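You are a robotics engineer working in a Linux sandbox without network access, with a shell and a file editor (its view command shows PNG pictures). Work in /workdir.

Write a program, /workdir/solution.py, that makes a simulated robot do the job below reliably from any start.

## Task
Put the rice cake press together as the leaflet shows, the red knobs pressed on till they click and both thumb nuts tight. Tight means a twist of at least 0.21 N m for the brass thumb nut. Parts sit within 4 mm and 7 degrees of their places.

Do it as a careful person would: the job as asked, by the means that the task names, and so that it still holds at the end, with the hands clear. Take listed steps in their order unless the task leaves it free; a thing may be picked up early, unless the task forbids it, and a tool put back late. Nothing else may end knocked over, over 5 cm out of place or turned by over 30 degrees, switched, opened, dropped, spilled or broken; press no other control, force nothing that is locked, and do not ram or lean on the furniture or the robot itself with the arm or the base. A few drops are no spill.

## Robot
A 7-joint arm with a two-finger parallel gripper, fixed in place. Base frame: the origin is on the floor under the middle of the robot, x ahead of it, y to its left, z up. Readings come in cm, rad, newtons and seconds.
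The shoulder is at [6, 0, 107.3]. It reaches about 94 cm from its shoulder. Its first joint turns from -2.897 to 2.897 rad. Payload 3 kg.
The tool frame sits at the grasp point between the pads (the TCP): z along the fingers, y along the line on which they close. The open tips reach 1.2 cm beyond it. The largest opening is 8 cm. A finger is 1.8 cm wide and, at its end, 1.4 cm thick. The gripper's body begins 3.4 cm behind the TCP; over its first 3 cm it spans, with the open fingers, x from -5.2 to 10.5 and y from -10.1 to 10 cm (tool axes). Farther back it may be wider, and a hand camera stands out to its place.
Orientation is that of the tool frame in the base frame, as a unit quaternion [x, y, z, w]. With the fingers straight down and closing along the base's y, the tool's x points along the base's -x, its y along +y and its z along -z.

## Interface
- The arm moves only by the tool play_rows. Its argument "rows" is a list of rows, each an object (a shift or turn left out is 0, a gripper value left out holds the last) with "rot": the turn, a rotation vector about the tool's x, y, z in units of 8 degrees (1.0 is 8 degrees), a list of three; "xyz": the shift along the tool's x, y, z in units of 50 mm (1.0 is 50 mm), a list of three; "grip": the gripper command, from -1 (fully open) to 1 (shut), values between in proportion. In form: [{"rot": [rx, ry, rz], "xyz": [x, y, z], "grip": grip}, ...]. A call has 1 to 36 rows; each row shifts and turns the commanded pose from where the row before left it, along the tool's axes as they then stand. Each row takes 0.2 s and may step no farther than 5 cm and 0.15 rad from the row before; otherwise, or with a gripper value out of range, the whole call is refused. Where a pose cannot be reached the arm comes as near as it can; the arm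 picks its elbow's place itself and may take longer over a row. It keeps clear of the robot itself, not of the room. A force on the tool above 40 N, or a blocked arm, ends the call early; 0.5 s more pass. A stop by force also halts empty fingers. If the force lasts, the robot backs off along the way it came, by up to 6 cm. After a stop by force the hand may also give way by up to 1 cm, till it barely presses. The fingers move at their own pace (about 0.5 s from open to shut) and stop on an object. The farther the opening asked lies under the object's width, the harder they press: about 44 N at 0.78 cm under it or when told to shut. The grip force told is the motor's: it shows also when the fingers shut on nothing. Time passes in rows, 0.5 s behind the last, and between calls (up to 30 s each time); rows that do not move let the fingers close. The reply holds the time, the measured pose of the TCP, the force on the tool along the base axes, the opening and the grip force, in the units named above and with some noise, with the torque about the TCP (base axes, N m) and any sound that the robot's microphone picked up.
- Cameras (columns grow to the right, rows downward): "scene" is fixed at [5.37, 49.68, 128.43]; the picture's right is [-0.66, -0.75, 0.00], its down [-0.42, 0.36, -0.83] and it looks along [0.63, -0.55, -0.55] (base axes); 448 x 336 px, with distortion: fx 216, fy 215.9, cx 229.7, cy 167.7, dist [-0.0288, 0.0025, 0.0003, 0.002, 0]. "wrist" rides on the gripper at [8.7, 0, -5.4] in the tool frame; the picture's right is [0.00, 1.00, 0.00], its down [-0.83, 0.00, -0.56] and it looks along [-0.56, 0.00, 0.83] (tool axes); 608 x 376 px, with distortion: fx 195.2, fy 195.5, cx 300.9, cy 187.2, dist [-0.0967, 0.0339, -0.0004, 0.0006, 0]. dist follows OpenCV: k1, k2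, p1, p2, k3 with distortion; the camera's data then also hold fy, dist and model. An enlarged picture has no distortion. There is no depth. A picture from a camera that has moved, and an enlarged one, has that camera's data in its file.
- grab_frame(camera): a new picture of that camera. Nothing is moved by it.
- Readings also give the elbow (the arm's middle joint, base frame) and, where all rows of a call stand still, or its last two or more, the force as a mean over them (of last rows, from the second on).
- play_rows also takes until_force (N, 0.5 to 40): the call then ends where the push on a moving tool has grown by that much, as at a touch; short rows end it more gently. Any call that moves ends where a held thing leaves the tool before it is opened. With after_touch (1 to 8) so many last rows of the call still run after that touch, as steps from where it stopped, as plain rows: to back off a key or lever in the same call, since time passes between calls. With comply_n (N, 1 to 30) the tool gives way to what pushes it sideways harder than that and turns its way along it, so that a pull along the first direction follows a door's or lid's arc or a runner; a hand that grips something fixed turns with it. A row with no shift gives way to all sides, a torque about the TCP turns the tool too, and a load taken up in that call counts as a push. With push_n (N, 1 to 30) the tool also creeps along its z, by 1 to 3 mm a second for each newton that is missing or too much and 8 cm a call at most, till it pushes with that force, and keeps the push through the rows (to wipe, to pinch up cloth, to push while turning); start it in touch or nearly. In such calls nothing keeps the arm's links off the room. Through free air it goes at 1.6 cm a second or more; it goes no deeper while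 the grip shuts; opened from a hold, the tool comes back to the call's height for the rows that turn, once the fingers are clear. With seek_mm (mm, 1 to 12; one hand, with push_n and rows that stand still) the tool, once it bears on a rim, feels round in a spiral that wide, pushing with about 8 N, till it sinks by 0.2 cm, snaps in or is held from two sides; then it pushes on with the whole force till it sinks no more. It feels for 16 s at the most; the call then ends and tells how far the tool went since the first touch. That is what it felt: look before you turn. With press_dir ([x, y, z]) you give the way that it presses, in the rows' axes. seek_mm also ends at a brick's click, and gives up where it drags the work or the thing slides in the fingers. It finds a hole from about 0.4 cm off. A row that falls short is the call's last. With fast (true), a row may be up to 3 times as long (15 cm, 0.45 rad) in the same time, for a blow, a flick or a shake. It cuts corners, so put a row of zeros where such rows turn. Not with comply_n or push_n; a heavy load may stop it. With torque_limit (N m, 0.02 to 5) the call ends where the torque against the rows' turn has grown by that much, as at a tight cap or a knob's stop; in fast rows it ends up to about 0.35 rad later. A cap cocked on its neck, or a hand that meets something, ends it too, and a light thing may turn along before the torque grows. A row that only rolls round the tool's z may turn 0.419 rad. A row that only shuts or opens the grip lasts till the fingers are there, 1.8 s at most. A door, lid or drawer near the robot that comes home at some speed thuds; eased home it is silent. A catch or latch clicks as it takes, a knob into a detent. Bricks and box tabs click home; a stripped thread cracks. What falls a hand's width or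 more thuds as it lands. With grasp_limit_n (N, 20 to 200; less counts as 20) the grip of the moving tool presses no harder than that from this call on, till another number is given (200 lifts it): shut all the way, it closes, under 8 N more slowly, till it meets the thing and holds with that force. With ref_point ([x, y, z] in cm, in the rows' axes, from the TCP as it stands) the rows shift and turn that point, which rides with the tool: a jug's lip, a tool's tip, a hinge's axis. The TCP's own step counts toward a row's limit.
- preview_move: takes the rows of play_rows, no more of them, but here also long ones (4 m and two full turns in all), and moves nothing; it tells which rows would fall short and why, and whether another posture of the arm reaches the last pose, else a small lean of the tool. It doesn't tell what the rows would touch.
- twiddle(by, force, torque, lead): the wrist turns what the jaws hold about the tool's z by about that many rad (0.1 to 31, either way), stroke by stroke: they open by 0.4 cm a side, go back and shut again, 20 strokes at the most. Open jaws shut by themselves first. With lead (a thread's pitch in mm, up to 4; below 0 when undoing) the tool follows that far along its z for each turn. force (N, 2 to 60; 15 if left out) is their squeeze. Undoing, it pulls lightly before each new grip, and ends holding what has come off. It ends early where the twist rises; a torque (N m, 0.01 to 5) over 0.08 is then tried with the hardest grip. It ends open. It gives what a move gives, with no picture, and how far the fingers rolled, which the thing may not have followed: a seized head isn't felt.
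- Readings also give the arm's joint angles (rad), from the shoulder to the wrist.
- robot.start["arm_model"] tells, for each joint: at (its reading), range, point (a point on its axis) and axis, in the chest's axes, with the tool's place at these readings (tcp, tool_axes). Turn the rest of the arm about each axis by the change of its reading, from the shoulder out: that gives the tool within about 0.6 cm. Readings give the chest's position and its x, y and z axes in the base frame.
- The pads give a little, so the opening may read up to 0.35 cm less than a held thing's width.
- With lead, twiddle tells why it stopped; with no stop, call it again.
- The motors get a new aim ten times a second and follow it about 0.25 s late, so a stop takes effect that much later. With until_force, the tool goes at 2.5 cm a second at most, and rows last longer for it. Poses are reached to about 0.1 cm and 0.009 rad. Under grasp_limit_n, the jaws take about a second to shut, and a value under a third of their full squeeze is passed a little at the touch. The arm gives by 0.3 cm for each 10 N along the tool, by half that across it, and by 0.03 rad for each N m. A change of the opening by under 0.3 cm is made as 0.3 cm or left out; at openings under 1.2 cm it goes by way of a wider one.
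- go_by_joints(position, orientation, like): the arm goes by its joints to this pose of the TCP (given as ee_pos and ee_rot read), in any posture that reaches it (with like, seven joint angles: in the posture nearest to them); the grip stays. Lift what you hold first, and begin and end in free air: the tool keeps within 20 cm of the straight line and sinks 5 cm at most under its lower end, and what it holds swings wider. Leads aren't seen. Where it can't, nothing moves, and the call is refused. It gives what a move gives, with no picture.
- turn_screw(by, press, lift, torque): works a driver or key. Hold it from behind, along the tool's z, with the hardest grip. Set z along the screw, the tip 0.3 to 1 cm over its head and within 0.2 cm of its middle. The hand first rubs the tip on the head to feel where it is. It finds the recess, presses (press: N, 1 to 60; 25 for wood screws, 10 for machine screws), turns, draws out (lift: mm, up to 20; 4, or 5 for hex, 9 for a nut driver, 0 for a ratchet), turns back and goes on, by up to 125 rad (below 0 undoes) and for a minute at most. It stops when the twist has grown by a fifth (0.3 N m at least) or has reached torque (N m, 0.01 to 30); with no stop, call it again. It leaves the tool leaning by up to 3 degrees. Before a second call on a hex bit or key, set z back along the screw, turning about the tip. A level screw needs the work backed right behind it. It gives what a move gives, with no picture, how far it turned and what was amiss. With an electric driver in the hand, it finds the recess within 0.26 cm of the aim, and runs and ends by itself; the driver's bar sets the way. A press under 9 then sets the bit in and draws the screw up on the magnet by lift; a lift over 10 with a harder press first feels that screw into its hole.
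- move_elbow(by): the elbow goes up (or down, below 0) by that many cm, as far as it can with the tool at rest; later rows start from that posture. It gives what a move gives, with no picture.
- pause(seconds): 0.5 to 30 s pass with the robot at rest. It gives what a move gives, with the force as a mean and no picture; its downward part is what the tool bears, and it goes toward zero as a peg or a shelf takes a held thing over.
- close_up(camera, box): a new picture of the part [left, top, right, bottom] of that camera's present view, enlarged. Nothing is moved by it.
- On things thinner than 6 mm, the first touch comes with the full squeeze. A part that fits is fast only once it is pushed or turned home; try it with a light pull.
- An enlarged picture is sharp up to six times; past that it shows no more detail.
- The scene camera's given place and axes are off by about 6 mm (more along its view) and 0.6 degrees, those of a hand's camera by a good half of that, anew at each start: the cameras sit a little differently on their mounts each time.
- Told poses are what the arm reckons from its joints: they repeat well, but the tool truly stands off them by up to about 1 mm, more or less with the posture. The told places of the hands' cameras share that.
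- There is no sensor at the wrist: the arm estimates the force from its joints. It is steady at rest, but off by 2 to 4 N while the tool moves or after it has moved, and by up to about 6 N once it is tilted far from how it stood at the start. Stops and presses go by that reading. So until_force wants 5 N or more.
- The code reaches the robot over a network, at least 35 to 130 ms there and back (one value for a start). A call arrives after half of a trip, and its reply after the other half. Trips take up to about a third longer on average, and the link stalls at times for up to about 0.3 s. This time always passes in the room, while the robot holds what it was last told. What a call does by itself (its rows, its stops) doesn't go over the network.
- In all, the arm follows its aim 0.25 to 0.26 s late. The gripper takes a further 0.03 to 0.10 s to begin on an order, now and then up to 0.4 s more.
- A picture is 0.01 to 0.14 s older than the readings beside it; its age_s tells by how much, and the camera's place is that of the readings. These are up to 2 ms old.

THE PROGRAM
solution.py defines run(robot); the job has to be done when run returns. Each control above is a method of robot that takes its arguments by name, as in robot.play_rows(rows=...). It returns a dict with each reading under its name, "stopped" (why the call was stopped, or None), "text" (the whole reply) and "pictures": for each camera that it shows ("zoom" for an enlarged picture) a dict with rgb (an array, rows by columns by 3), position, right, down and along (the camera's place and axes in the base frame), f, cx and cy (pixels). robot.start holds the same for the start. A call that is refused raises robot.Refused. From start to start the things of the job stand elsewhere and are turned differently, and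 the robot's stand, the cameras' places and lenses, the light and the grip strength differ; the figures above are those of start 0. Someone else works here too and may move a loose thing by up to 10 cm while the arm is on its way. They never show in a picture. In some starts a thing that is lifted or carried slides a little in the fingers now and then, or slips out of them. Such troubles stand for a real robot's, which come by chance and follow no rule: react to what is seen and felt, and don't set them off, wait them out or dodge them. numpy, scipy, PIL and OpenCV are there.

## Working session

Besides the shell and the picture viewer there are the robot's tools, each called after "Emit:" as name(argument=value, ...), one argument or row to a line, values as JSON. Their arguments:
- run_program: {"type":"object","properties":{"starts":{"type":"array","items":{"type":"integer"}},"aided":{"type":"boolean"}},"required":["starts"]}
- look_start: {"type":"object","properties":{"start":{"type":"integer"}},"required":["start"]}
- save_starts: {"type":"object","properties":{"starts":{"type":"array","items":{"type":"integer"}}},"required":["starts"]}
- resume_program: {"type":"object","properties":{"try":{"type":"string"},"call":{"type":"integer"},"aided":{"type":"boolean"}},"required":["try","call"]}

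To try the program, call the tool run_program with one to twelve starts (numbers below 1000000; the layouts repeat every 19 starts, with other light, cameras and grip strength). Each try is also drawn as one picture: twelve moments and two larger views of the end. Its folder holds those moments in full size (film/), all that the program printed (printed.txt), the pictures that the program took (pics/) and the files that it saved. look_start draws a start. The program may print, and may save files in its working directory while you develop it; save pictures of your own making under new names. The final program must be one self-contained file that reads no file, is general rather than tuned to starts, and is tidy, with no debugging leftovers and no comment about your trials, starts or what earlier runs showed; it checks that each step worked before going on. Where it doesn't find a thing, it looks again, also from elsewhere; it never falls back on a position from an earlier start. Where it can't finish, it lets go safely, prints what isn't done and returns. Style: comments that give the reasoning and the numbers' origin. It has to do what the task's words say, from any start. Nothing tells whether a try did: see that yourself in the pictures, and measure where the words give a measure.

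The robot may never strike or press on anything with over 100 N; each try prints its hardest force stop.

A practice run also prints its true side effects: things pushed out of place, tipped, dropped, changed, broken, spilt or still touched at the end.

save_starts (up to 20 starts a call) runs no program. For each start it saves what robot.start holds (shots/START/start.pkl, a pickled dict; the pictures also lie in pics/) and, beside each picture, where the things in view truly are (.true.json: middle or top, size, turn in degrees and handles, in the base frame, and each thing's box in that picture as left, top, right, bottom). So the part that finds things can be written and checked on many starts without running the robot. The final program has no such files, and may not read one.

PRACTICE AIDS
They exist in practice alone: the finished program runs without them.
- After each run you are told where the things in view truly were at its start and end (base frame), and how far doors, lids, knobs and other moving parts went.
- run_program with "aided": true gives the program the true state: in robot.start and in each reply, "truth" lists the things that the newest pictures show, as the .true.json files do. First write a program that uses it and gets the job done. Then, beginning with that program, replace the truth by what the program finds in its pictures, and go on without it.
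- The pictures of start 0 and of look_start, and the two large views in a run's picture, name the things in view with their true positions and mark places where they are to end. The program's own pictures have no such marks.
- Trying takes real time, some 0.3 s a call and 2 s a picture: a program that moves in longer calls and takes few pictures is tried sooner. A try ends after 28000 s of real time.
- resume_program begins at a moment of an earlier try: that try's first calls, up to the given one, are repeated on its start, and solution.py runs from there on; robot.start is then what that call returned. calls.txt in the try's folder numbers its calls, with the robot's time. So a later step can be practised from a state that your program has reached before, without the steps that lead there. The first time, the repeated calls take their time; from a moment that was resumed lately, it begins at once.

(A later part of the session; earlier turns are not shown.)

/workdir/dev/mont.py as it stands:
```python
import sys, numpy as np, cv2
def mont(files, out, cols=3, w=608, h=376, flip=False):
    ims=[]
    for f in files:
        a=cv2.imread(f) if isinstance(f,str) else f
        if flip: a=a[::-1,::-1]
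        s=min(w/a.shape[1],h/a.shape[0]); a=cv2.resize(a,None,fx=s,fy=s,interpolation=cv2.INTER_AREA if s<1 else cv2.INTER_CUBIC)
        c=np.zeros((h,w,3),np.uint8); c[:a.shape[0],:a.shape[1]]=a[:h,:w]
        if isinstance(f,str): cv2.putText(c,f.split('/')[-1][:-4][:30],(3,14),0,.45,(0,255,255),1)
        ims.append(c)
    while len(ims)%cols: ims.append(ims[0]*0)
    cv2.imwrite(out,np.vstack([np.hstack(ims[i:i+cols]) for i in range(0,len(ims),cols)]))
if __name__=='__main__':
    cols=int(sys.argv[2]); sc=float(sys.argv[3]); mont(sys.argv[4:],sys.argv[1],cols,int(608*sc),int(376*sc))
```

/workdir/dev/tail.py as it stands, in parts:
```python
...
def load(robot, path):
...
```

View /workdir/v/m.png

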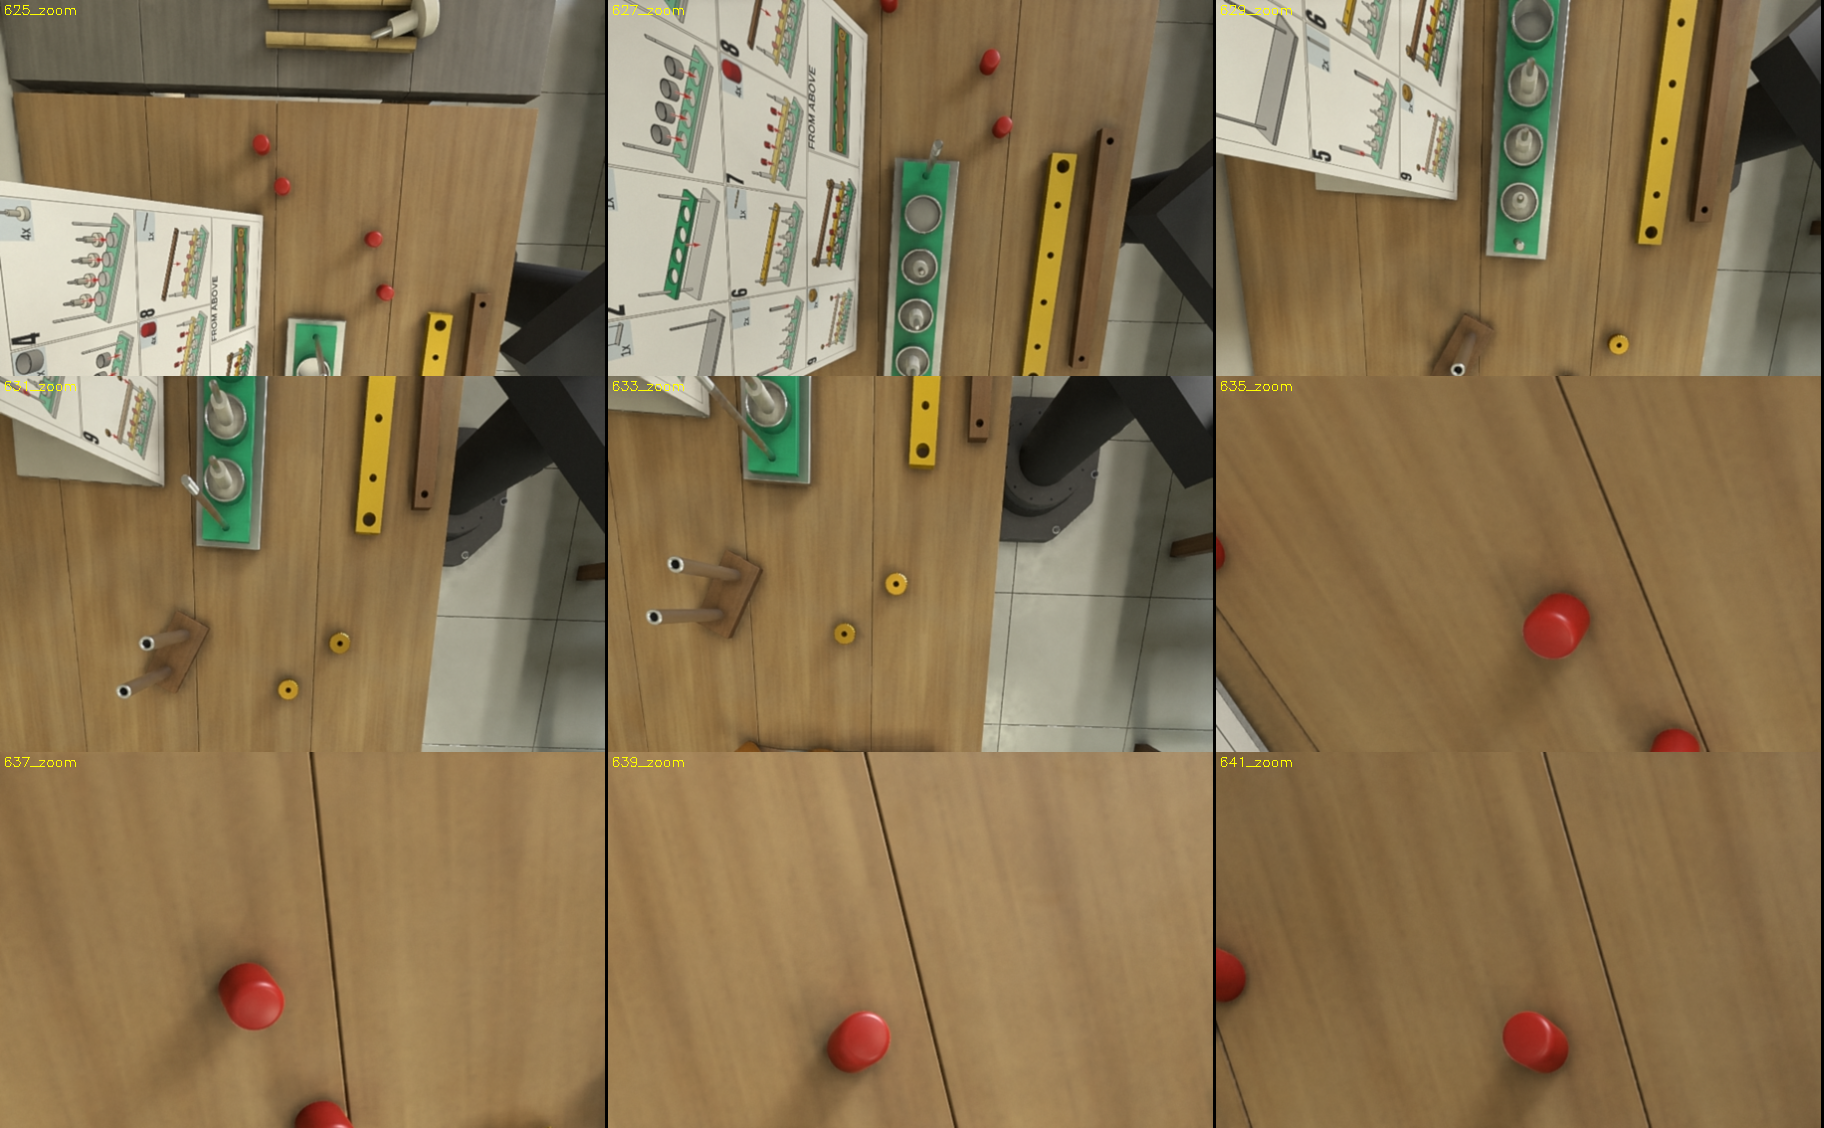

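```bash
cd /workdir; grep -n -E "twiddle" runs/076_start81/calls.txt | tr '\n' ';'; echo; awk '{printf "%s:%s:%s ", $1,$2,substr($4,1,5)}' runs/076_start81/calls.txt | tr ' ' '\n' | tail -175 | tr '\n' ' '; ls runs/076_start81/pics | grep png | tail -50 | tr '\n' ' '
```

```text
514:514 877.7 s twiddle;516:516 938.5 s twiddle;518:518 963.5 s twiddle;583:583 1108.5 s twiddle;585:585 1168.1 s twiddle;589:589 1206.7 s twiddle;
493:789.1:close 494:790.1:play_ 495:791.9:play_ 496:793.3:play_ 497:793.4:close 498:794.5:play_ 499:799.3:play_ 500:799.4:close 501:799.6:close 502:801.7:play_ 503:801.8:close 504:803.2:play_ 505:804.2:play_ 506:805.2:play_ 507:807.8:play_ 508:809.6:play_ 509:810.7:play_ 510:811.9:play_ 511:813.3:play_ 512:813.4:close 513:813.6:close 514:877.7:twidd 515:877.8:close 516:938.5:twidd 517:938.6:close 518:963.5:twidd 519:963.5:close 520:964.8:play_ 521:965.8:play_ 522:966.8:play_ 523:967.8:play_ 524:969.0:play_ 525:970.2:play_ 526:971.4:play_ 527:972.6:play_ 528:973.8:play_ 529:975.0:play_ 530:976.2:play_ 531:977.4:play_ 532:978.6:play_ 533:979.8:play_ 534:981.6:play_ 535:983.0:play_ 536:984.2:play_ 537:985.4:play_ 538:986.6:play_ 539:987.8:play_ 540:989.0:play_ 541:990.2:play_ 542:991.4:play_ 543:992.6:play_ 544:994.2:play_ 545:995.6:play_ 546:998.9:play_ 547:998.9:close 548:1002.3:play_ 549:1002.4:close 550:1004.2:play_ 551:1005.6:play_ 552:1005.7:close 553:1006.8:play_ 554:1006.9:close 555:1012.4:play_ 556:1015.4:play_ 557:1016.8:play_ 558:1018.2:play_ 559:1020.3:play_ 560:1020.4:close 561:1022.7:play_ 562:1022.8:close 563:1024.6:play_ 564:1025.6:play_ 565:1027.0:play_ 566:1027.1:close 567:1028.1:play_ 568:1033.5:play_ 569:1033.6:close 570:1033.8:close 571:1035.9:play_ 572:1036.0:close 573:1037.4:play_ 574:1038.4:play_ 575:1041.0:play_ 576:1042.8:play_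 577:1044.1:play_ 578:1045.3:play_ 579:1046.7:play_ 580:1046.8:close 581:1046.9:close 582:1048.0:play_ 583:1108.5:twidd 584:1108.6:close 585:1168.1:twidd 586:1168.2:close 587:1170.3:play_ 588:1171.7:play_ 589:1206.7:twidd 590:1206.8:close 591:1207.9:play_ 592:1209.1:play_ 593:1210.3:play_ 594:1211.5:play_ 595:1212.7:play_ 596:1214.0:play_ 597:1215.2:play_ 598:1216.4:play_ 599:1217.6:play_ 600:1218.8:play_ 601:1220.0:play_ 602:1221.8:play_ 603:1222.8:play_ 604:1224.2:play_ 605:1225.4:play_ 606:1226.6:play_ 607:1227.8:play_ 608:1234.7:play_ 609:1235.9:play_ 610:1236.0:close 611:1237.4:play_ 612:1238.8:play_ 613:1242.0:play_ 614:1242.1:close 615:1244.4:play_ 616:1244.5:close 617:1246.9:play_ 618:1247.0:close 619:1249.4:play_ 620:1249.5:close 621:1251.9:play_ 622:1252.0:close 623:1258.4:play_ 624:1258.5:close 625:1260.0:play_ 626:1261.3:play_ 627:1264.4:play_ 628:1264.5:close 629:1266.3:play_ 630:1266.4:close 631:1268.6:play_ 632:1268.7:close 633:1271.1:play_ 634:1271.2:close 635:1273.6:play_ 636:1273.7:close 637:1278.8:play_ 638:1280.0:play_ 639:1280.1:close 640:1281.2:play_ 641:1282.2:play_ 642:1283.2:play_ 643:1284.4:play_ 644:1285.6:play_ 645:1286.8:play_ 646:1288.0:play_ 647:1289.2:play_ 648:1290.3:play_ 649:1291.6:play_ 650:1292.8:play_ 651:1294.0:play_ 652:1295.2:play_ 653:1297.0:play_ 654:1298.0:play_ 655:1299.4:play_ 656:1300.5:play_ 657:1301.7:play_ 658:1302.9:play_ 659:1304.2:play_ 660:1305.3:play_ 661:1306.5:play_ 662:1307.8:play_ 663:1309.0:play_ 664:1310.6:play_ 665:1312.0:play_ 666:1316.2:play_ 667:1320.0:play_ 509_zoom.png 512_zoom.png 514_zoom.png 518_zoom.png 521_zoom.png 523_zoom.png 524_zoom.png 526_zoom.png 529_zoom.png 533_zoom.png 537_zoom.png 540_zoom.png 542_zoom.png 546_zoom.png 549_zoom.png 550_zoom.png 552_zoom.png 561_zoom.png 562_zoom.png 565_zoom.png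 568_zoom.png 570_zoom.png 599_zoom.png 601_zoom.png 604_zoom.png 606_zoom.png 612_zoom.png 614_zoom.png 618_zoom.png 621_zoom.png 622_zoom.png 624_zoom.png 633_zoom.png 634_zoom.png 638_zoom.png 641_zoom.png 645_zoom.png 666_zoom.png 670_zoom.png 672_zoom.png 674_zoom.png 676_zoom.png 678_zoom.png 680_zoom.png 684_zoom.png 686_zoom.png 688_zoom.png 690_zoom.png 692_zoom.png 695_zoom.png 
```

```bash
cd /workdir/runs/076_start81/pics; python3 /workdir/dev/mont.py /workdir/v/m.png 4 0.8 549_zoom.png 550_zoom.png 552_zoom.png 561_zoom.png 562_zoom.png 565_zoom.png 568_zoom.png 570_zoom.png 633_zoom.png 634_zoom.png 638_zoom.png 641_zoom.png 645_zoom.png 666_zoom.png 680_zoom.png 695_zoom.png; cat 666_zoom.json | head -c 600
```

```text
{"position": [57.38, -26.78, 95.74], "right": [-0.5408, 0.8411, -0.0016], "down": [0.6953, 0.4481, 0.562], "along": [0.4734, 0.3028, -0.8272], "f": 242.7, "cx": 302.7, "cy": 167.4, "age_s": 0.039}
```

View /workdir/v/m.png

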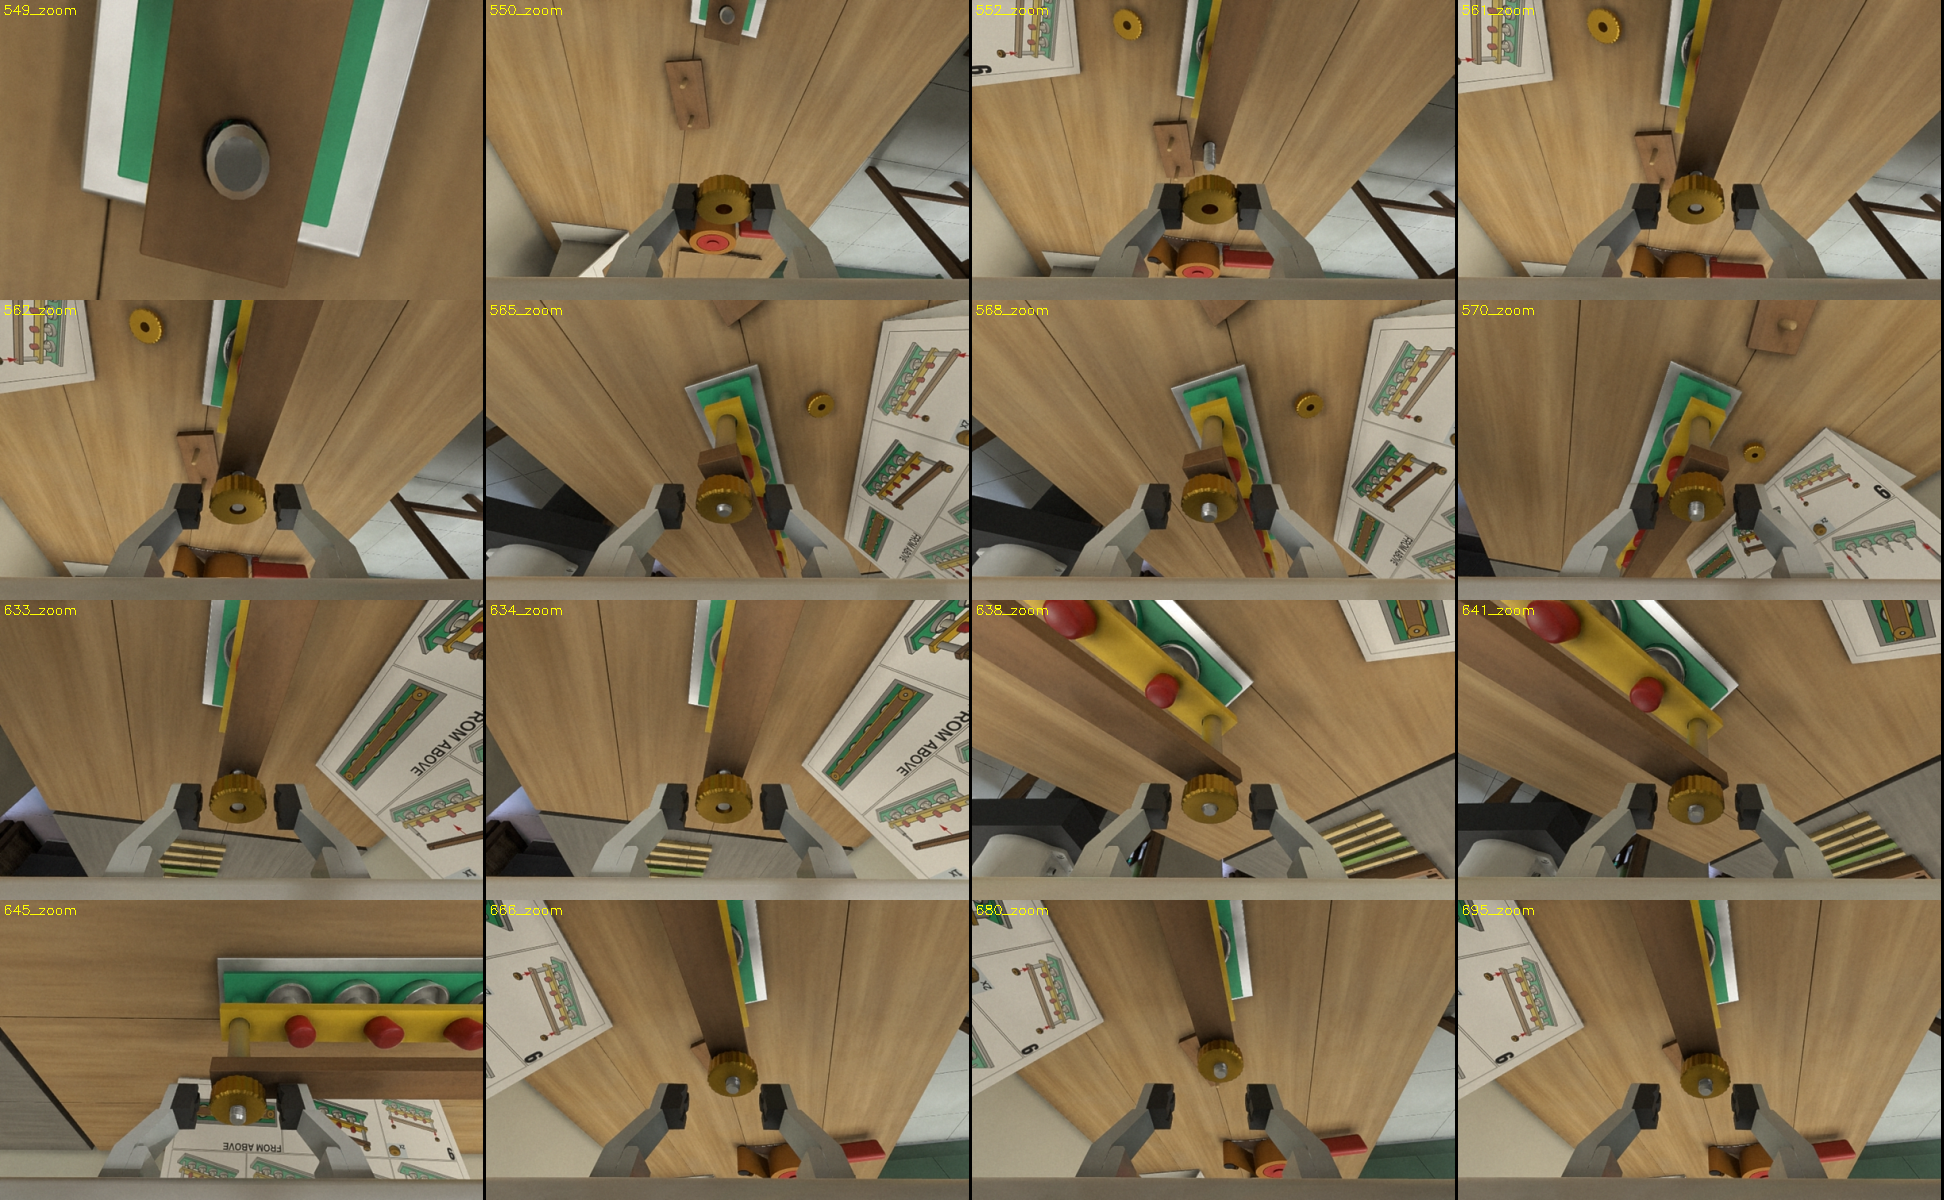

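```bash
cd /workdir; sed -n 1,188p src/40_fit.py
```

```text
# ---------------------------------------------------------------- measuring things by their edges

# An edge is a row of points, each with the edge's direction, the direction across it and the
# colour mix that falls off that way: an array of shape (points, 4, 3) in the part's own frame.

def rim(radius, z, mix=ANY, x=0.0, hole=False):
    angles = np.linspace(0, 2 * np.pi, int(np.clip(30 * radius, 24, 60)), endpoint=False)
    out = np.stack([np.cos(angles), np.sin(angles), 0 * angles], 1)
    return np.stack([radius * out + [x, 0, z], np.cross(UP, out), -out if hole else out, 0 * out + mix], 1)


def straight(start, end, out, mix=ANY, spacing=0.25):
    start, end = np.array(start, float), np.array(end, float)
    length = np.linalg.norm(end - start)
    points = np.linspace(start, end, max(3, int(length / spacing)))
    return np.stack(np.broadcast_arrays(points, (end - start) / length, np.array(out, float), mix), 1)


def flanks(radius, low, high, eye, mix=ANY):
    """The two outlines of an upright cylinder as seen from `eye`."""
    away = np.hypot(eye[0], eye[1])
    if away < radius + 2.0:
        return np.zeros((0, 4, 3))
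    spacing = 0.08 * np.linalg.norm(eye - high * UP) / away     # even in the picture, however steep the view
    outs = [heading(bearing(eye) + side * np.degrees(np.arccos(radius / away))) for side in (-1, 1)]
    return np.vstack([straight(radius * o + low * UP, radius * o + high * UP, o, mix, spacing) for o in outs])


def facing(edges, eye):
    """How far the wall under each point of a top edge is turned to the eye, as a slope."""
    sight = eye - edges[:, 0]
    return (sight * edges[:, 2]).sum(1) / np.abs(sight[:, 2])


def slab_edges(kind, eye):
    length, width, top, holes = SLABS[kind]
    mix = {"plate": GREEN, "press bar": YELLOW}.get(kind, ANY)
    x, y = length / 2, width / 2
    edges = np.vstack([straight([0.2 - x, s * y, top], [x - 0.2, s * y, top], [0, s, 0], mix, 0.6) for s in (-1, 1)]
                      + [straight([s * x, 0.2 - y, top], [s * x, y - 0.2, top], [s, 0, 0], mix) for s in (-1, 1)])
    # Where a wall shows, its foot makes a second edge close by; so only edges over a hidden wall
    # count. Small holes are dark all over and count whole.
    edges = [edges[facing(edges, eye) < 0.01]]
    for at, radius in holes:
        hole = rim(radius, top, BRIGHT if radius < 1 else mix, at, hole=True)
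        edges.append(hole if radius < 1 else hole[facing(hole, eye) < 0.01])
    return np.vstack(edges)


def edges_of(kind, eye):
    """The edges of a part that show from `eye`, which is given in the part's frame."""
    if kind.startswith("fallen "):
        kind = kind[len("fallen "):]
        return box_outline(kind, eye) if kind in SLABS else turned_outline(kind, eye)
    if kind in SLABS:
        return slab_edges(kind, eye)
    if kind == "cup":                       # one of the plate's large holes, from the plate's underside
        return rim(2.447, 1.0, GREEN, hole=True)
    if kind == "pin":                       # all that shows of a tamper under the press bar
        return np.vstack([rim(0.2, 7.4), rim(0.4, 7.15)])
    if kind == "ring":
        return np.vstack([rim(2.39, 2.4), rim(2.19, 2.4)])
    if kind == "tamper":
        return np.vstack([rim(2.12, 1.6), rim(0.9, 5.0), rim(0.2, 7.4), flanks(2.12, 0.2, 1.5, eye),
                          flanks(0.4, 5.6, 7.0, eye)])
    if kind == "stem":                      # all that shows clearly of a tamper in its ring
        return np.vstack([rim(0.9, 5.0), rim(0.2, 7.4), flanks(0.9, 3.6, 4.9, eye), flanks(0.4, 5.6, 7.0, eye)])
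    if kind == "tube":                      # its wall mirrors the table and shows only faintly
        return np.vstack([rim(0.8, 10.41), rim(0.46, 10.41), flanks(0.8, 0.2, 10.2, eye)[::3]])
    if kind == "knob":
        # Its top is rounded by 0.35 cm; the outline lies where the line of sight grazes that.
        crown, foot = rim(0.74, 1.55, RED), rim(1.07, 0.03, RED)
        crown = crown[facing(crown, eye) < 0.02]
        crown[:, 2] -= facing(crown, eye)[:, None] * UP
        crown[:, 2] /= np.linalg.norm(crown[:, 2], axis=1, keepdims=True)
        crown[:, 0] += 0.35 * crown[:, 2]
        return np.vstack([crown, crown, foot[facing(foot, eye) > 0.02], flanks(1.09, 0.1, 1.4, eye, RED)])
    if kind == "nut":
        return np.vstack([rim(1.4, 1.6), rim(0.4, 1.6, BRIGHT, hole=True)])
    if kind == "wheel":                     # a nut on its post, which fills the hole
        foot = rim(1.45, 0.62, YELLOW)
        return np.vstack([rim(1.42, 1.6), foot[facing(foot, eye) > 0.02], flanks(1.47, 0.7, 1.5, eye, YELLOW)])
    return np.vstack([rim(0.3, 16.2), rim(0.4, 16.1)])      # a post's flat tip and its chamfer


class Trace:
    """The edges of a part at a supposed pose, laid over one picture."""

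    def __init__(self, view, kind, pose):
        edges = edges_of(kind, pose.inv().apply(view.place))
        edges = edges[view.holds(pose.apply(edges[:, 0]))]
        self.view, self.points, self.mix = view, edges[:, 0], edges[:, 3]
        self.pixels, along, out = (view.project(pose.apply(self.points + 0.01 * d))
                                   for d in (0, edges[:, 1], edges[:, 2]))
        across = (along - self.pixels)[:, ::-1] * [1, -1]
        across *= np.where((across * (out - self.pixels)).sum(1) < 0, -1, 1)[:, None]
        self.across = across / (np.linalg.norm(across, axis=1)[:, None] + 1e-9)
        self.grain = view.grain(pose.apply(self.points))
        self.found = np.zeros(len(edges), bool)

    def fall(self, change):
        """How well a change of colour (points, samples, 3) suits each point."""
        signed = np.einsum("psc,pc->ps", change, self.mix)
        return np.where(self.mix.any(1)[:, None], signed, np.linalg.norm(change, axis=2) * 0.6)

    def score(self, pose, shifts, step):
        """For each shift of the part, how much of an edge lies under the points."""
        blur = max(0.8, 0.6 * step / np.median(self.grain))
        image = cv2.GaussianBlur(self.view.image, (0, 0), blur)
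        pixels = self.view.project(pose.apply(self.points)[:, None] + shifts)
        side = 1.2 * blur * self.across[:, None]
        fall = self.fall(sample(image, pixels - side) - sample(image, pixels + side))
        return (fall / (np.abs(fall) + 0.2)).sum(0)

    def snap(self, reach):
        """Moves each point to the best edge within `reach` of it, the nearer the better."""
        span = np.maximum(reach / self.grain, 2.5)
        ticks = np.linspace(-1.5, 1.5, 61)
        offsets = span[:, None] * ticks
        profile = sample(self.view.image, self.pixels[:, None] + offsets[..., None] * self.across[:, None])
        sigma = max(0.9 / np.median(span), 0.08) / 0.05
        fall = self.fall(-2.5 * sigma * ndimage.gaussian_filter1d(profile, sigma, axis=1, order=1))
        peak = (fall >= np.roll(fall, 1, 1)) & (fall > np.roll(fall, -1, 1)) & (np.abs(ticks) <= 1)
        best = (np.sqrt(np.maximum(fall, 0)) * peak * np.exp(-ticks ** 2)).argmax(1).clip(1, 59)
        rows = np.arange(len(best))
        a, b, c = (fall[rows, best + k] for k in (-1, 0, 1))
        between = np.clip((c - a) / (2 * (2 * b - a - c) + 1e-9), -1, 1)
        self.pixels = self.pixels + (span * (ticks[best] + 0.05 * between))[:, None] * self.across
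        self.found = peak[rows, best] & (b > 0.05)      # the table's grain stays under 0.05
        return self

    def misses(self, pose):
        """How far each edge that was found lies from the part's own."""
        miss = ((self.view.project(pose.apply(self.points)) - self.pixels) * self.across).sum(1)
        return (miss * self.grain)[self.found]

    def support(self, pose, within=0.025):
        """The share of the part's edges that the picture bears out, to `within` or to a pixel."""
        near = np.abs(self.misses(pose)) < np.maximum(within, self.grain[self.found])
        return near.sum() / max(len(self.points), 20)


def shifts_in(first, second, half, step):
    ticks = np.arange(-half, half + step / 2, step)
    return (ticks[:, None, None] * first + ticks[None, :, None] * second).reshape(-1, 3)


def fit(views, kind, pose, free, shifts=None, step=0.05, reaches=(0.1, 0.06, 0.04)):
    """Fits a part's edges to pictures; returns its pose and how well they bear it out.

    `free` numbers the shifts and turns (in the part's axes) that may change. `shifts`, spaced by
    `step`, are tried first, since the edges are followed only as far as the first of `reaches`.
    """
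    traces = [trace for trace in (Trace(view, kind, pose) for view in views) if len(trace.points) > 10]
    if not traces:
        return pose, 0.0
    if shifts is not None:
        score = sum(trace.score(pose, shifts, step) for trace in traces)
        # Along a plain edge any shift scores alike; the smallest is taken.
        pose = pose.shifted(shifts[(score * (1 - 0.1 * np.linalg.norm(shifts, axis=1))).argmax()])
    basis = np.eye(6)[list(free)]
    for reach in reaches:
        traces = [trace.snap(reach) for trace in (Trace(view, kind, pose) for view in views) if len(trace.points) > 10]
        if sum(trace.found.sum() for trace in traces) < 12:
            return pose, 0.0

        def misses(x):
            # The last terms hold still whatever the edges leave open.
            moved = pose.nudged(x @ basis)
            return np.concatenate([trace.misses(moved) for trace in traces] + [0.05 * x])

        pose = pose.nudged(least_squares(misses, np.zeros(len(basis)), loss="cauchy", f_scale=reach / 4,
                                         x_scale="jac", max_nfev=8).x @ basis)
    return pose, float(np.mean([trace.support(pose, 0.6 * reaches[-1]) for trace in traces]))


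def fit_upright(view, kind, pose, low, high):
    """Fits a part that may have slid along its upright by `low` to `high`; a bar may also lean along its length."""
    shifts = np.outer(np.arange(low, high, 0.05), pose.axis(2))
    if kind not in SLABS:
        return fit([view], kind, pose, (1, 2), shifts)
    leans = np.array([0.0, -3.0, 3.0, -7.0, 7.0])
    fits = [fit([view], kind, pose * leaning(lean), (1, 2, 4), shifts) for lean in leans]
    return fits[int(np.argmax([support for _, support in fits] - 0.03 * np.abs(leans) ** 0.5))]
```

```bash
cd /workdir; python3 - <<'E'
import json,glob,os,numpy as np
# pictures of start 85: find the overview series after the trouble
fs=sorted(glob.glob('/workdir/runs/076_start85/pics/*zoom.json'),key=lambda f:int(os.path.basename(f).split('_')[0]))
for f in fs:
    d=json.load(open(f))
    if d['position'][2]>108: print(os.path.basename(f),d['position'])
E
```

```text
003_zoom.json [79.51, 18.56, 115.04]
005_zoom.json [64.57, 34.72, 114.92]
008_zoom.json [49.68, 50.86, 115.06]
010_zoom.json [33.09, 62.32, 114.99]
012_zoom.json [17.64, 64.41, 114.96]
225_zoom.json [17.67, 64.76, 114.42]
227_zoom.json [33.72, 57.65, 114.32]
229_zoom.json [48.77, 41.55, 114.23]
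231_zoom.json [63.74, 25.36, 114.34]
233_zoom.json [78.58, 9.18, 114.39]
329_zoom.json [43.34, 81.97, 110.21]
355_zoom.json [37.1, 84.48, 110.2]
```

```bash
cd /workdir/runs/076_start85/pics; ls *zoom.png | awk -F_ '$1>195 && $1<275' | tr '\n' ' '; python3 /workdir/dev/mont.py /workdir/v/m.png 4 0.8 $(ls *zoom.png | awk -F_ '$1>200 && $1<250' | head -16)
```

```text
197_zoom.png 199_zoom.png 205_zoom.png 211_zoom.png 212_zoom.png 214_zoom.png 220_zoom.png 225_zoom.png 227_zoom.png 229_zoom.png 231_zoom.png 233_zoom.png 236_zoom.png 238_zoom.png 240_zoom.png 242_zoom.png 245_zoom.png 248_zoom.png 250_zoom.png 254_zoom.png 258_zoom.png 259_zoom.png 261_zoom.png 267_zoom.png 270_zoom.png 272_zoom.png 
```

View /workdir/v/m.png

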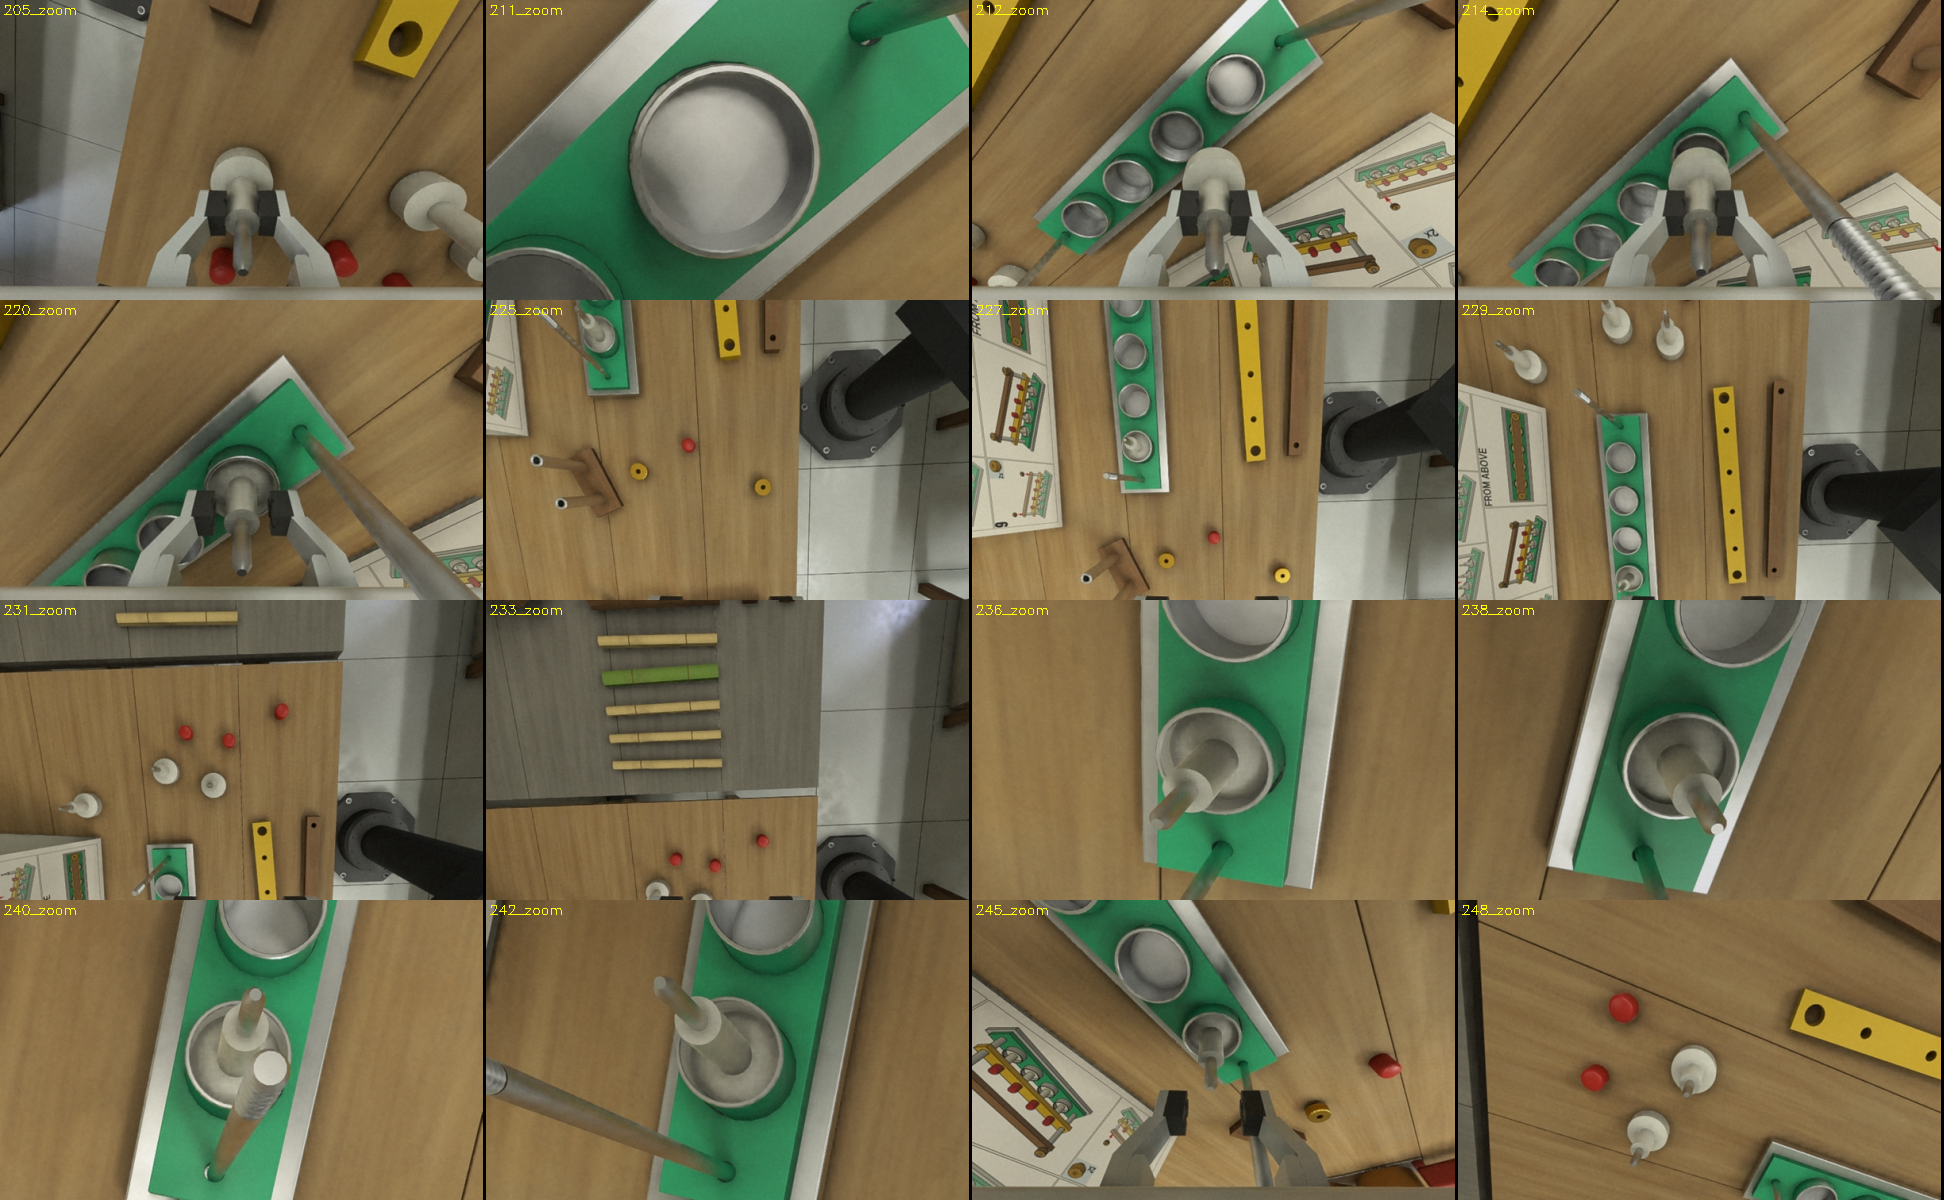

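```bash
cd /workdir && cmp solution.py final_v13.py && echo same && wc -l solution.py && python3 dev/lint.py solution.py; grep -n -i -E "open\(|np\.load|pickle|truth|start 0|trial|run [0-9]|debug" solution.py | head -20; ls -d */ | head -30
```

```text
same
2661 solution.py
once: ['__mul__']
attr never read: set()
dev/
pics/
runs/
shots/
src/
src_bak1/
src_bak10/
src_bak11/
src_bak12/
src_bak13/
src_bak2/
src_bak3/
src_bak4/
src_bak5/
src_bak6/
src_bak7/
src_bak8/
src_bak9/
start0/
states/
v/
```

```bash
cd /workdir && python3 -m py_compile solution.py && echo ok; sed -n 1,80p solution.py; grep -n -i -E "\b(start [0-9]|try [0-9]|tries|earlier run|was seen in|practice|aided)\b" solution.py | head -30; ls runs | tail -5
```

```text
ok
"""Puts the rice cake press together as its leaflet shows.

Lengths are in cm, angles in degrees unless said otherwise, places in the base frame. The parts'
sizes were measured in enlarged pictures; where the parts lie is always found by looking.
"""
import copy
import functools
import itertools

import cv2
import numpy as np
from scipy import ndimage
from scipy.optimize import least_squares
from scipy.spatial import cKDTree
from scipy.spatial.transform import Rotation

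X, Y, UP = np.eye(3)
TABLE = 73.0                                # height of the work table's top
SHOULDER = np.array([6.0, 0.0, 107.3])

# A part's own frame has its origin in the middle of its underside, z up and x along a bar.
POST_X = (-15.2, 15.2)
POSTS = np.outer(POST_X, X)
CUP_X = (-10.2, -3.4, 3.4, 10.2)
# flat parts: length, width, thickness, holes as (place along the bar, radius)
SLABS = {
    "base": (35.0, 8.5, 1.3, []),
    "plate": (33.6, 6.0, 1.0, [(x, 0.465) for x in POST_X] + [(x, 2.447) for x in CUP_X]),
    "press bar": (33.6, 3.2, 1.2, [(x, 0.88) for x in POST_X] + [(x, 0.49) for x in CUP_X]),
    "top bar": (33.6, 2.4, 1.2, [(x, 0.475) for x in POST_X]),
    "holder": (10.0, 4.0, 1.2, []),
}
# round parts: their steps from the foot up, as (radius, height of the step's top)
TURNED = {
    "ring": [(2.39, 2.4)],
    "tamper": [(2.12, 1.6), (0.9, 5.0), (0.4, 7.4)],
    "tube": [(0.8, 10.5)],
    "knob": [(1.09, 1.9)],
    "nut": [(0.8, 0.6), (1.43, 1.6)],
    "post": [(0.4, 16.2)],                  # measured from the base's underside
    "peg": [(0.4, 4.0)],                    # a tube stands on each of the holder's two, 6 cm apart
}
# the same in section: (radius, height) of the corners, anticlockwise round the material
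SECTIONS = {
    "ring": [(2.19, 0.0), (2.39, 0.0), (2.39, 2.4), (2.19, 2.4)],
    "tamper": [(0.0, 0.0), (1.92, 0.0), (2.12, 0.2), (2.12, 1.6), (0.9, 1.6), (0.9, 5.0), (0.4, 5.0), (0.4, 7.15),
               (0.2, 7.4), (0.0, 7.4)],
    "tube": [(0.46, 0.0), (0.8, 0.0), (0.8, 10.5), (0.46, 10.5)],
    "knob": [(0.4, 0.0), (1.09, 0.0), (1.09, 1.55), (0.99, 1.8), (0.74, 1.9), (0.0, 1.9), (0.0, 1.2), (0.4, 1.2)],
    "nut": [(0.4, 0.0), (0.8, 0.0), (0.8, 0.6), (1.43, 0.6), (1.43, 1.6), (0.4, 1.6)],
}
REVERSIBLE = ("ring", "tube", *SLABS)       # these are the same either way up
# where each part is taken: the height of the fingertips over its foot
TIPS = {"plate": 0.25, "press bar": 0.25, "top bar": 0.25, "knob": 0.3, "nut": 0.45,
        "ring": 1.2,                        # the tips stay over the plate, which is 1 cm thick
        "tamper": 3.35,                     # by the shaft, with the pin's tip clear of the palm
        "tube": 8.0}                        # near its top, since the post will stand out of it
# The leaflet's steps: the part, its places along the base, and the heights of its foot over the
# table at which it meets what it goes onto and at which it is home. At 14 cm a post's thread ends
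# in the shoulder of its shank.
STEPS = {
    "plate": ((0.0,), (16.2, 14.0), 1.3),
    "ring": (CUP_X, (2.3,), 1.3),
    "tamper": (CUP_X, (3.7,), 1.3),
    "tube": (POST_X, (16.2, 14.0), 2.3),
    "press bar": ((0.0,), (16.2, 12.8, 8.7), 6.3),
    "knob": (CUP_X, (8.7,), 7.5),
    "top bar": ((0.0,), (16.2, 14.0), 12.8),
    "nut": (POST_X, (16.2,), 14.0),
}


def heading(yaw):
    return np.array([np.cos(np.radians(yaw)), np.sin(np.radians(yaw)), 0.0])


def bearing(vector):
    return float(np.degrees(np.arctan2(vector[1], vector[0])))


842:    tries = []
858:        tries.append((score.max(), pose.shifted(shifts[score.argmax()])))
866:    fits = [refined(pose) for _, pose in sorted(tries, key=lambda found: -found[0])[:12]]
1619:        The joints stick and then jump by some 0.5 mm, so this takes a few tries.
076_start86
076_start87
076_start88
076_start89
076_start90
```

```bash
cd /workdir && ls runs/076* 2>/dev/null | head -40; for f in $(ls -d runs/076*/ runs/076*/*/ 2>/dev/null); do if [ -f $f/printed.txt ]; then echo "== $f"; cat $f/printed.txt | cut -c1-170 | tail -12; fi; done
```

```text
runs/076_start79:
calls.txt
film
film.png
pics
printed.txt
solution.py

runs/076_start80:
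calls.txt
film
film.png
pics
printed.txt
solution.py

runs/076_start81:
calls.txt
film
film.png
pics
printed.txt
solution.py

runs/076_start82:
calls.txt
film
film.png
pics
printed.txt
solution.py

runs/076_start83:
calls.txt
film
film.png
pics
printed.txt
solution.py

== runs/076_start79/
Looking again, since the plate slipped out.
Looking again, since the ring has moved.
The press is put together: the knobs have clicked and both nuts are tight.
== runs/076_start80/
Looking again, since the tamper slipped out.
Looking again, since the fingers did not close on the tamper.
Looking again, since the knob slipped out.
The press is put together: the knobs have clicked and both nuts are tight.
== runs/076_start81/
Looking again, since the nut is not seen on its post.
Looking again, since the nut is not seen on its post.
The press is put together: the knobs have clicked and both nuts are tight.
== runs/076_start82/
Looking again, since the plate slipped out.
Looking again, since the ring has moved.
Looking again, since the nut slipped out.
Looking again, since the nut slipped out.
The press is put together: the knobs have clicked and both nuts are tight.
== runs/076_start83/
Looking again, since no tamper is to be seen.
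Looking again, since no tamper is to be seen.
Looking again, since no tamper is to be seen.
Looking again, since no tamper is to be seen.
Looking again, since no tamper is to be seen.
Looking again, since no tamper is to be seen.
Looking again, since no tamper is to be seen.
Looking again, since no tamper is to be seen.
Looking again, since no tamper is to be seen.
Looking again, since no tamper is to be seen.
Looking again, since no tamper is to be seen.
Giving up, since no tamper is to be seen. Not done: tamper, tube, tube, press bar, knob, knob, knob, knob, top bar, nut, nut.
== runs/076_start84/
The press is put together: the knobs have clicked and both nuts are tight.
== runs/076_start85/
Looking again, since the tamper is not seen on its seat.
The press is put together: the knobs have clicked and both nuts are tight.
== runs/076_start86/
The press is put together: the knobs have clicked and both nuts are tight.
== runs/076_start87/
Looking again, since the ring slipped out.
The press is put together: the knobs have clicked and both nuts are tight.
== runs/076_start88/
Looking again, since the ring slipped out.
The press is put together: the knobs have clicked and both nuts are tight.
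== runs/076_start89/
The press is put together: the knobs have clicked and both nuts are tight.
== runs/076_start90/
The press is put together: the knobs have clicked and both nuts are tight.
```

```bash
cd /workdir && wc -l runs/076_start83/calls.txt && head -5 runs/076_start83/calls.txt | cut -c1-250; grep -n -i -E "left|slip|thud|stopped|fell" runs/076_start83/calls.txt | cut -c1-250 | head -20; ls runs/076_start83/film; ls runs/076_start83/pics | wc -l; grep -n "Looking again" -B25 -A25 solution.py | sed -n 1,110p
```

```text
609 runs/076_start83/calls.txt
1 2.4 s play_rows
2 2.5 s grab_frame
3 6.2 s play_rows
4 6.3 s grab_frame
5 12.5 s play_rows
00_0s.png
01_40s.png
02_99s.png
03_146s.png
04_204s.png
05_285s.png
06_400s.png
07_550s.png
08_792s.png
09_929s.png
10_1099s.png
11_1267s.png
474
2579-        """Gets the hand out and empty."""
2580-        arm, thing = self.arm, self.arm.load
2581-        if thing is None:
2582-            arm.grip(min(arm.opening + 1.0, 8.0))
2583-        else:
2584-            thing.pose = arm.pose * arm.hold
2585-            if self.begin(thing):           # pulling it back up could jam it
2586-                self.hands.let_go()
2587-            elif not arm.holding():
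2588-                self.scout.lose(thing)
2589-                arm.load = None
2590-        arm.back_out()
2591-        if arm.load is not None:
2592-            self.hands.set_aside(self.room_for(thing.kind))
2593-
2594-    def insist(self, action):
2595-        """Does something; after each trouble anew, with an empty hand and a new look over the table."""
2596-        for attempt in range(15):
2597-            try:
2598-                if attempt:
2599-                    self.free_hand()
2600-                    if self.scout.explored:
2601-                        self.scout.survey()
2602-                return action()
2603-            except self.mishaps as trouble:
2604:                print(f"Looking again, since {trouble}.")
2605-                last = trouble
2606-        raise Trouble(last)
2607-
2608-    def fit_part(self, kind, x):
2609-        """Gets a part of this kind onto the seat at `x` along the base."""
2610-        seat = self.seat(kind, x)
2611-        if self.begun is None and not any(map(self.begin, self.room.loose(kind))):
2612-            self.tidy(kind)
2613-            self.fetch_early()
2614-            self.fetch(kind, x)
2615-            seat, self.arm.heard = self.aim(kind, x), ""
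2616-            if not self.thread(seat, STEPS[kind][1][0]):
2617-                raise Trouble(f"the {kind} did not go on")
2618-            self.begun, self.arm.load.fitted = self.arm.load, True
2619-        thing = self.begun
2620-        self.bring_home(thing, seat)
2621-        return thing
2622-
2623-    def step(self, kind, x):
2624-        thing = self.insist(lambda: self.fit_part(kind, x))
2625-        if kind == "nut":
2626-            # Tightening the second nut may settle the bar under the first, so that one is then tried again.
2627-            earlier = [other for other in self.room.without([thing]).things if other.kind == kind and other.fitted]
2628-            for nut in [thing, *earlier]:
2629-                self.insist(lambda: self.screw(nut))
```

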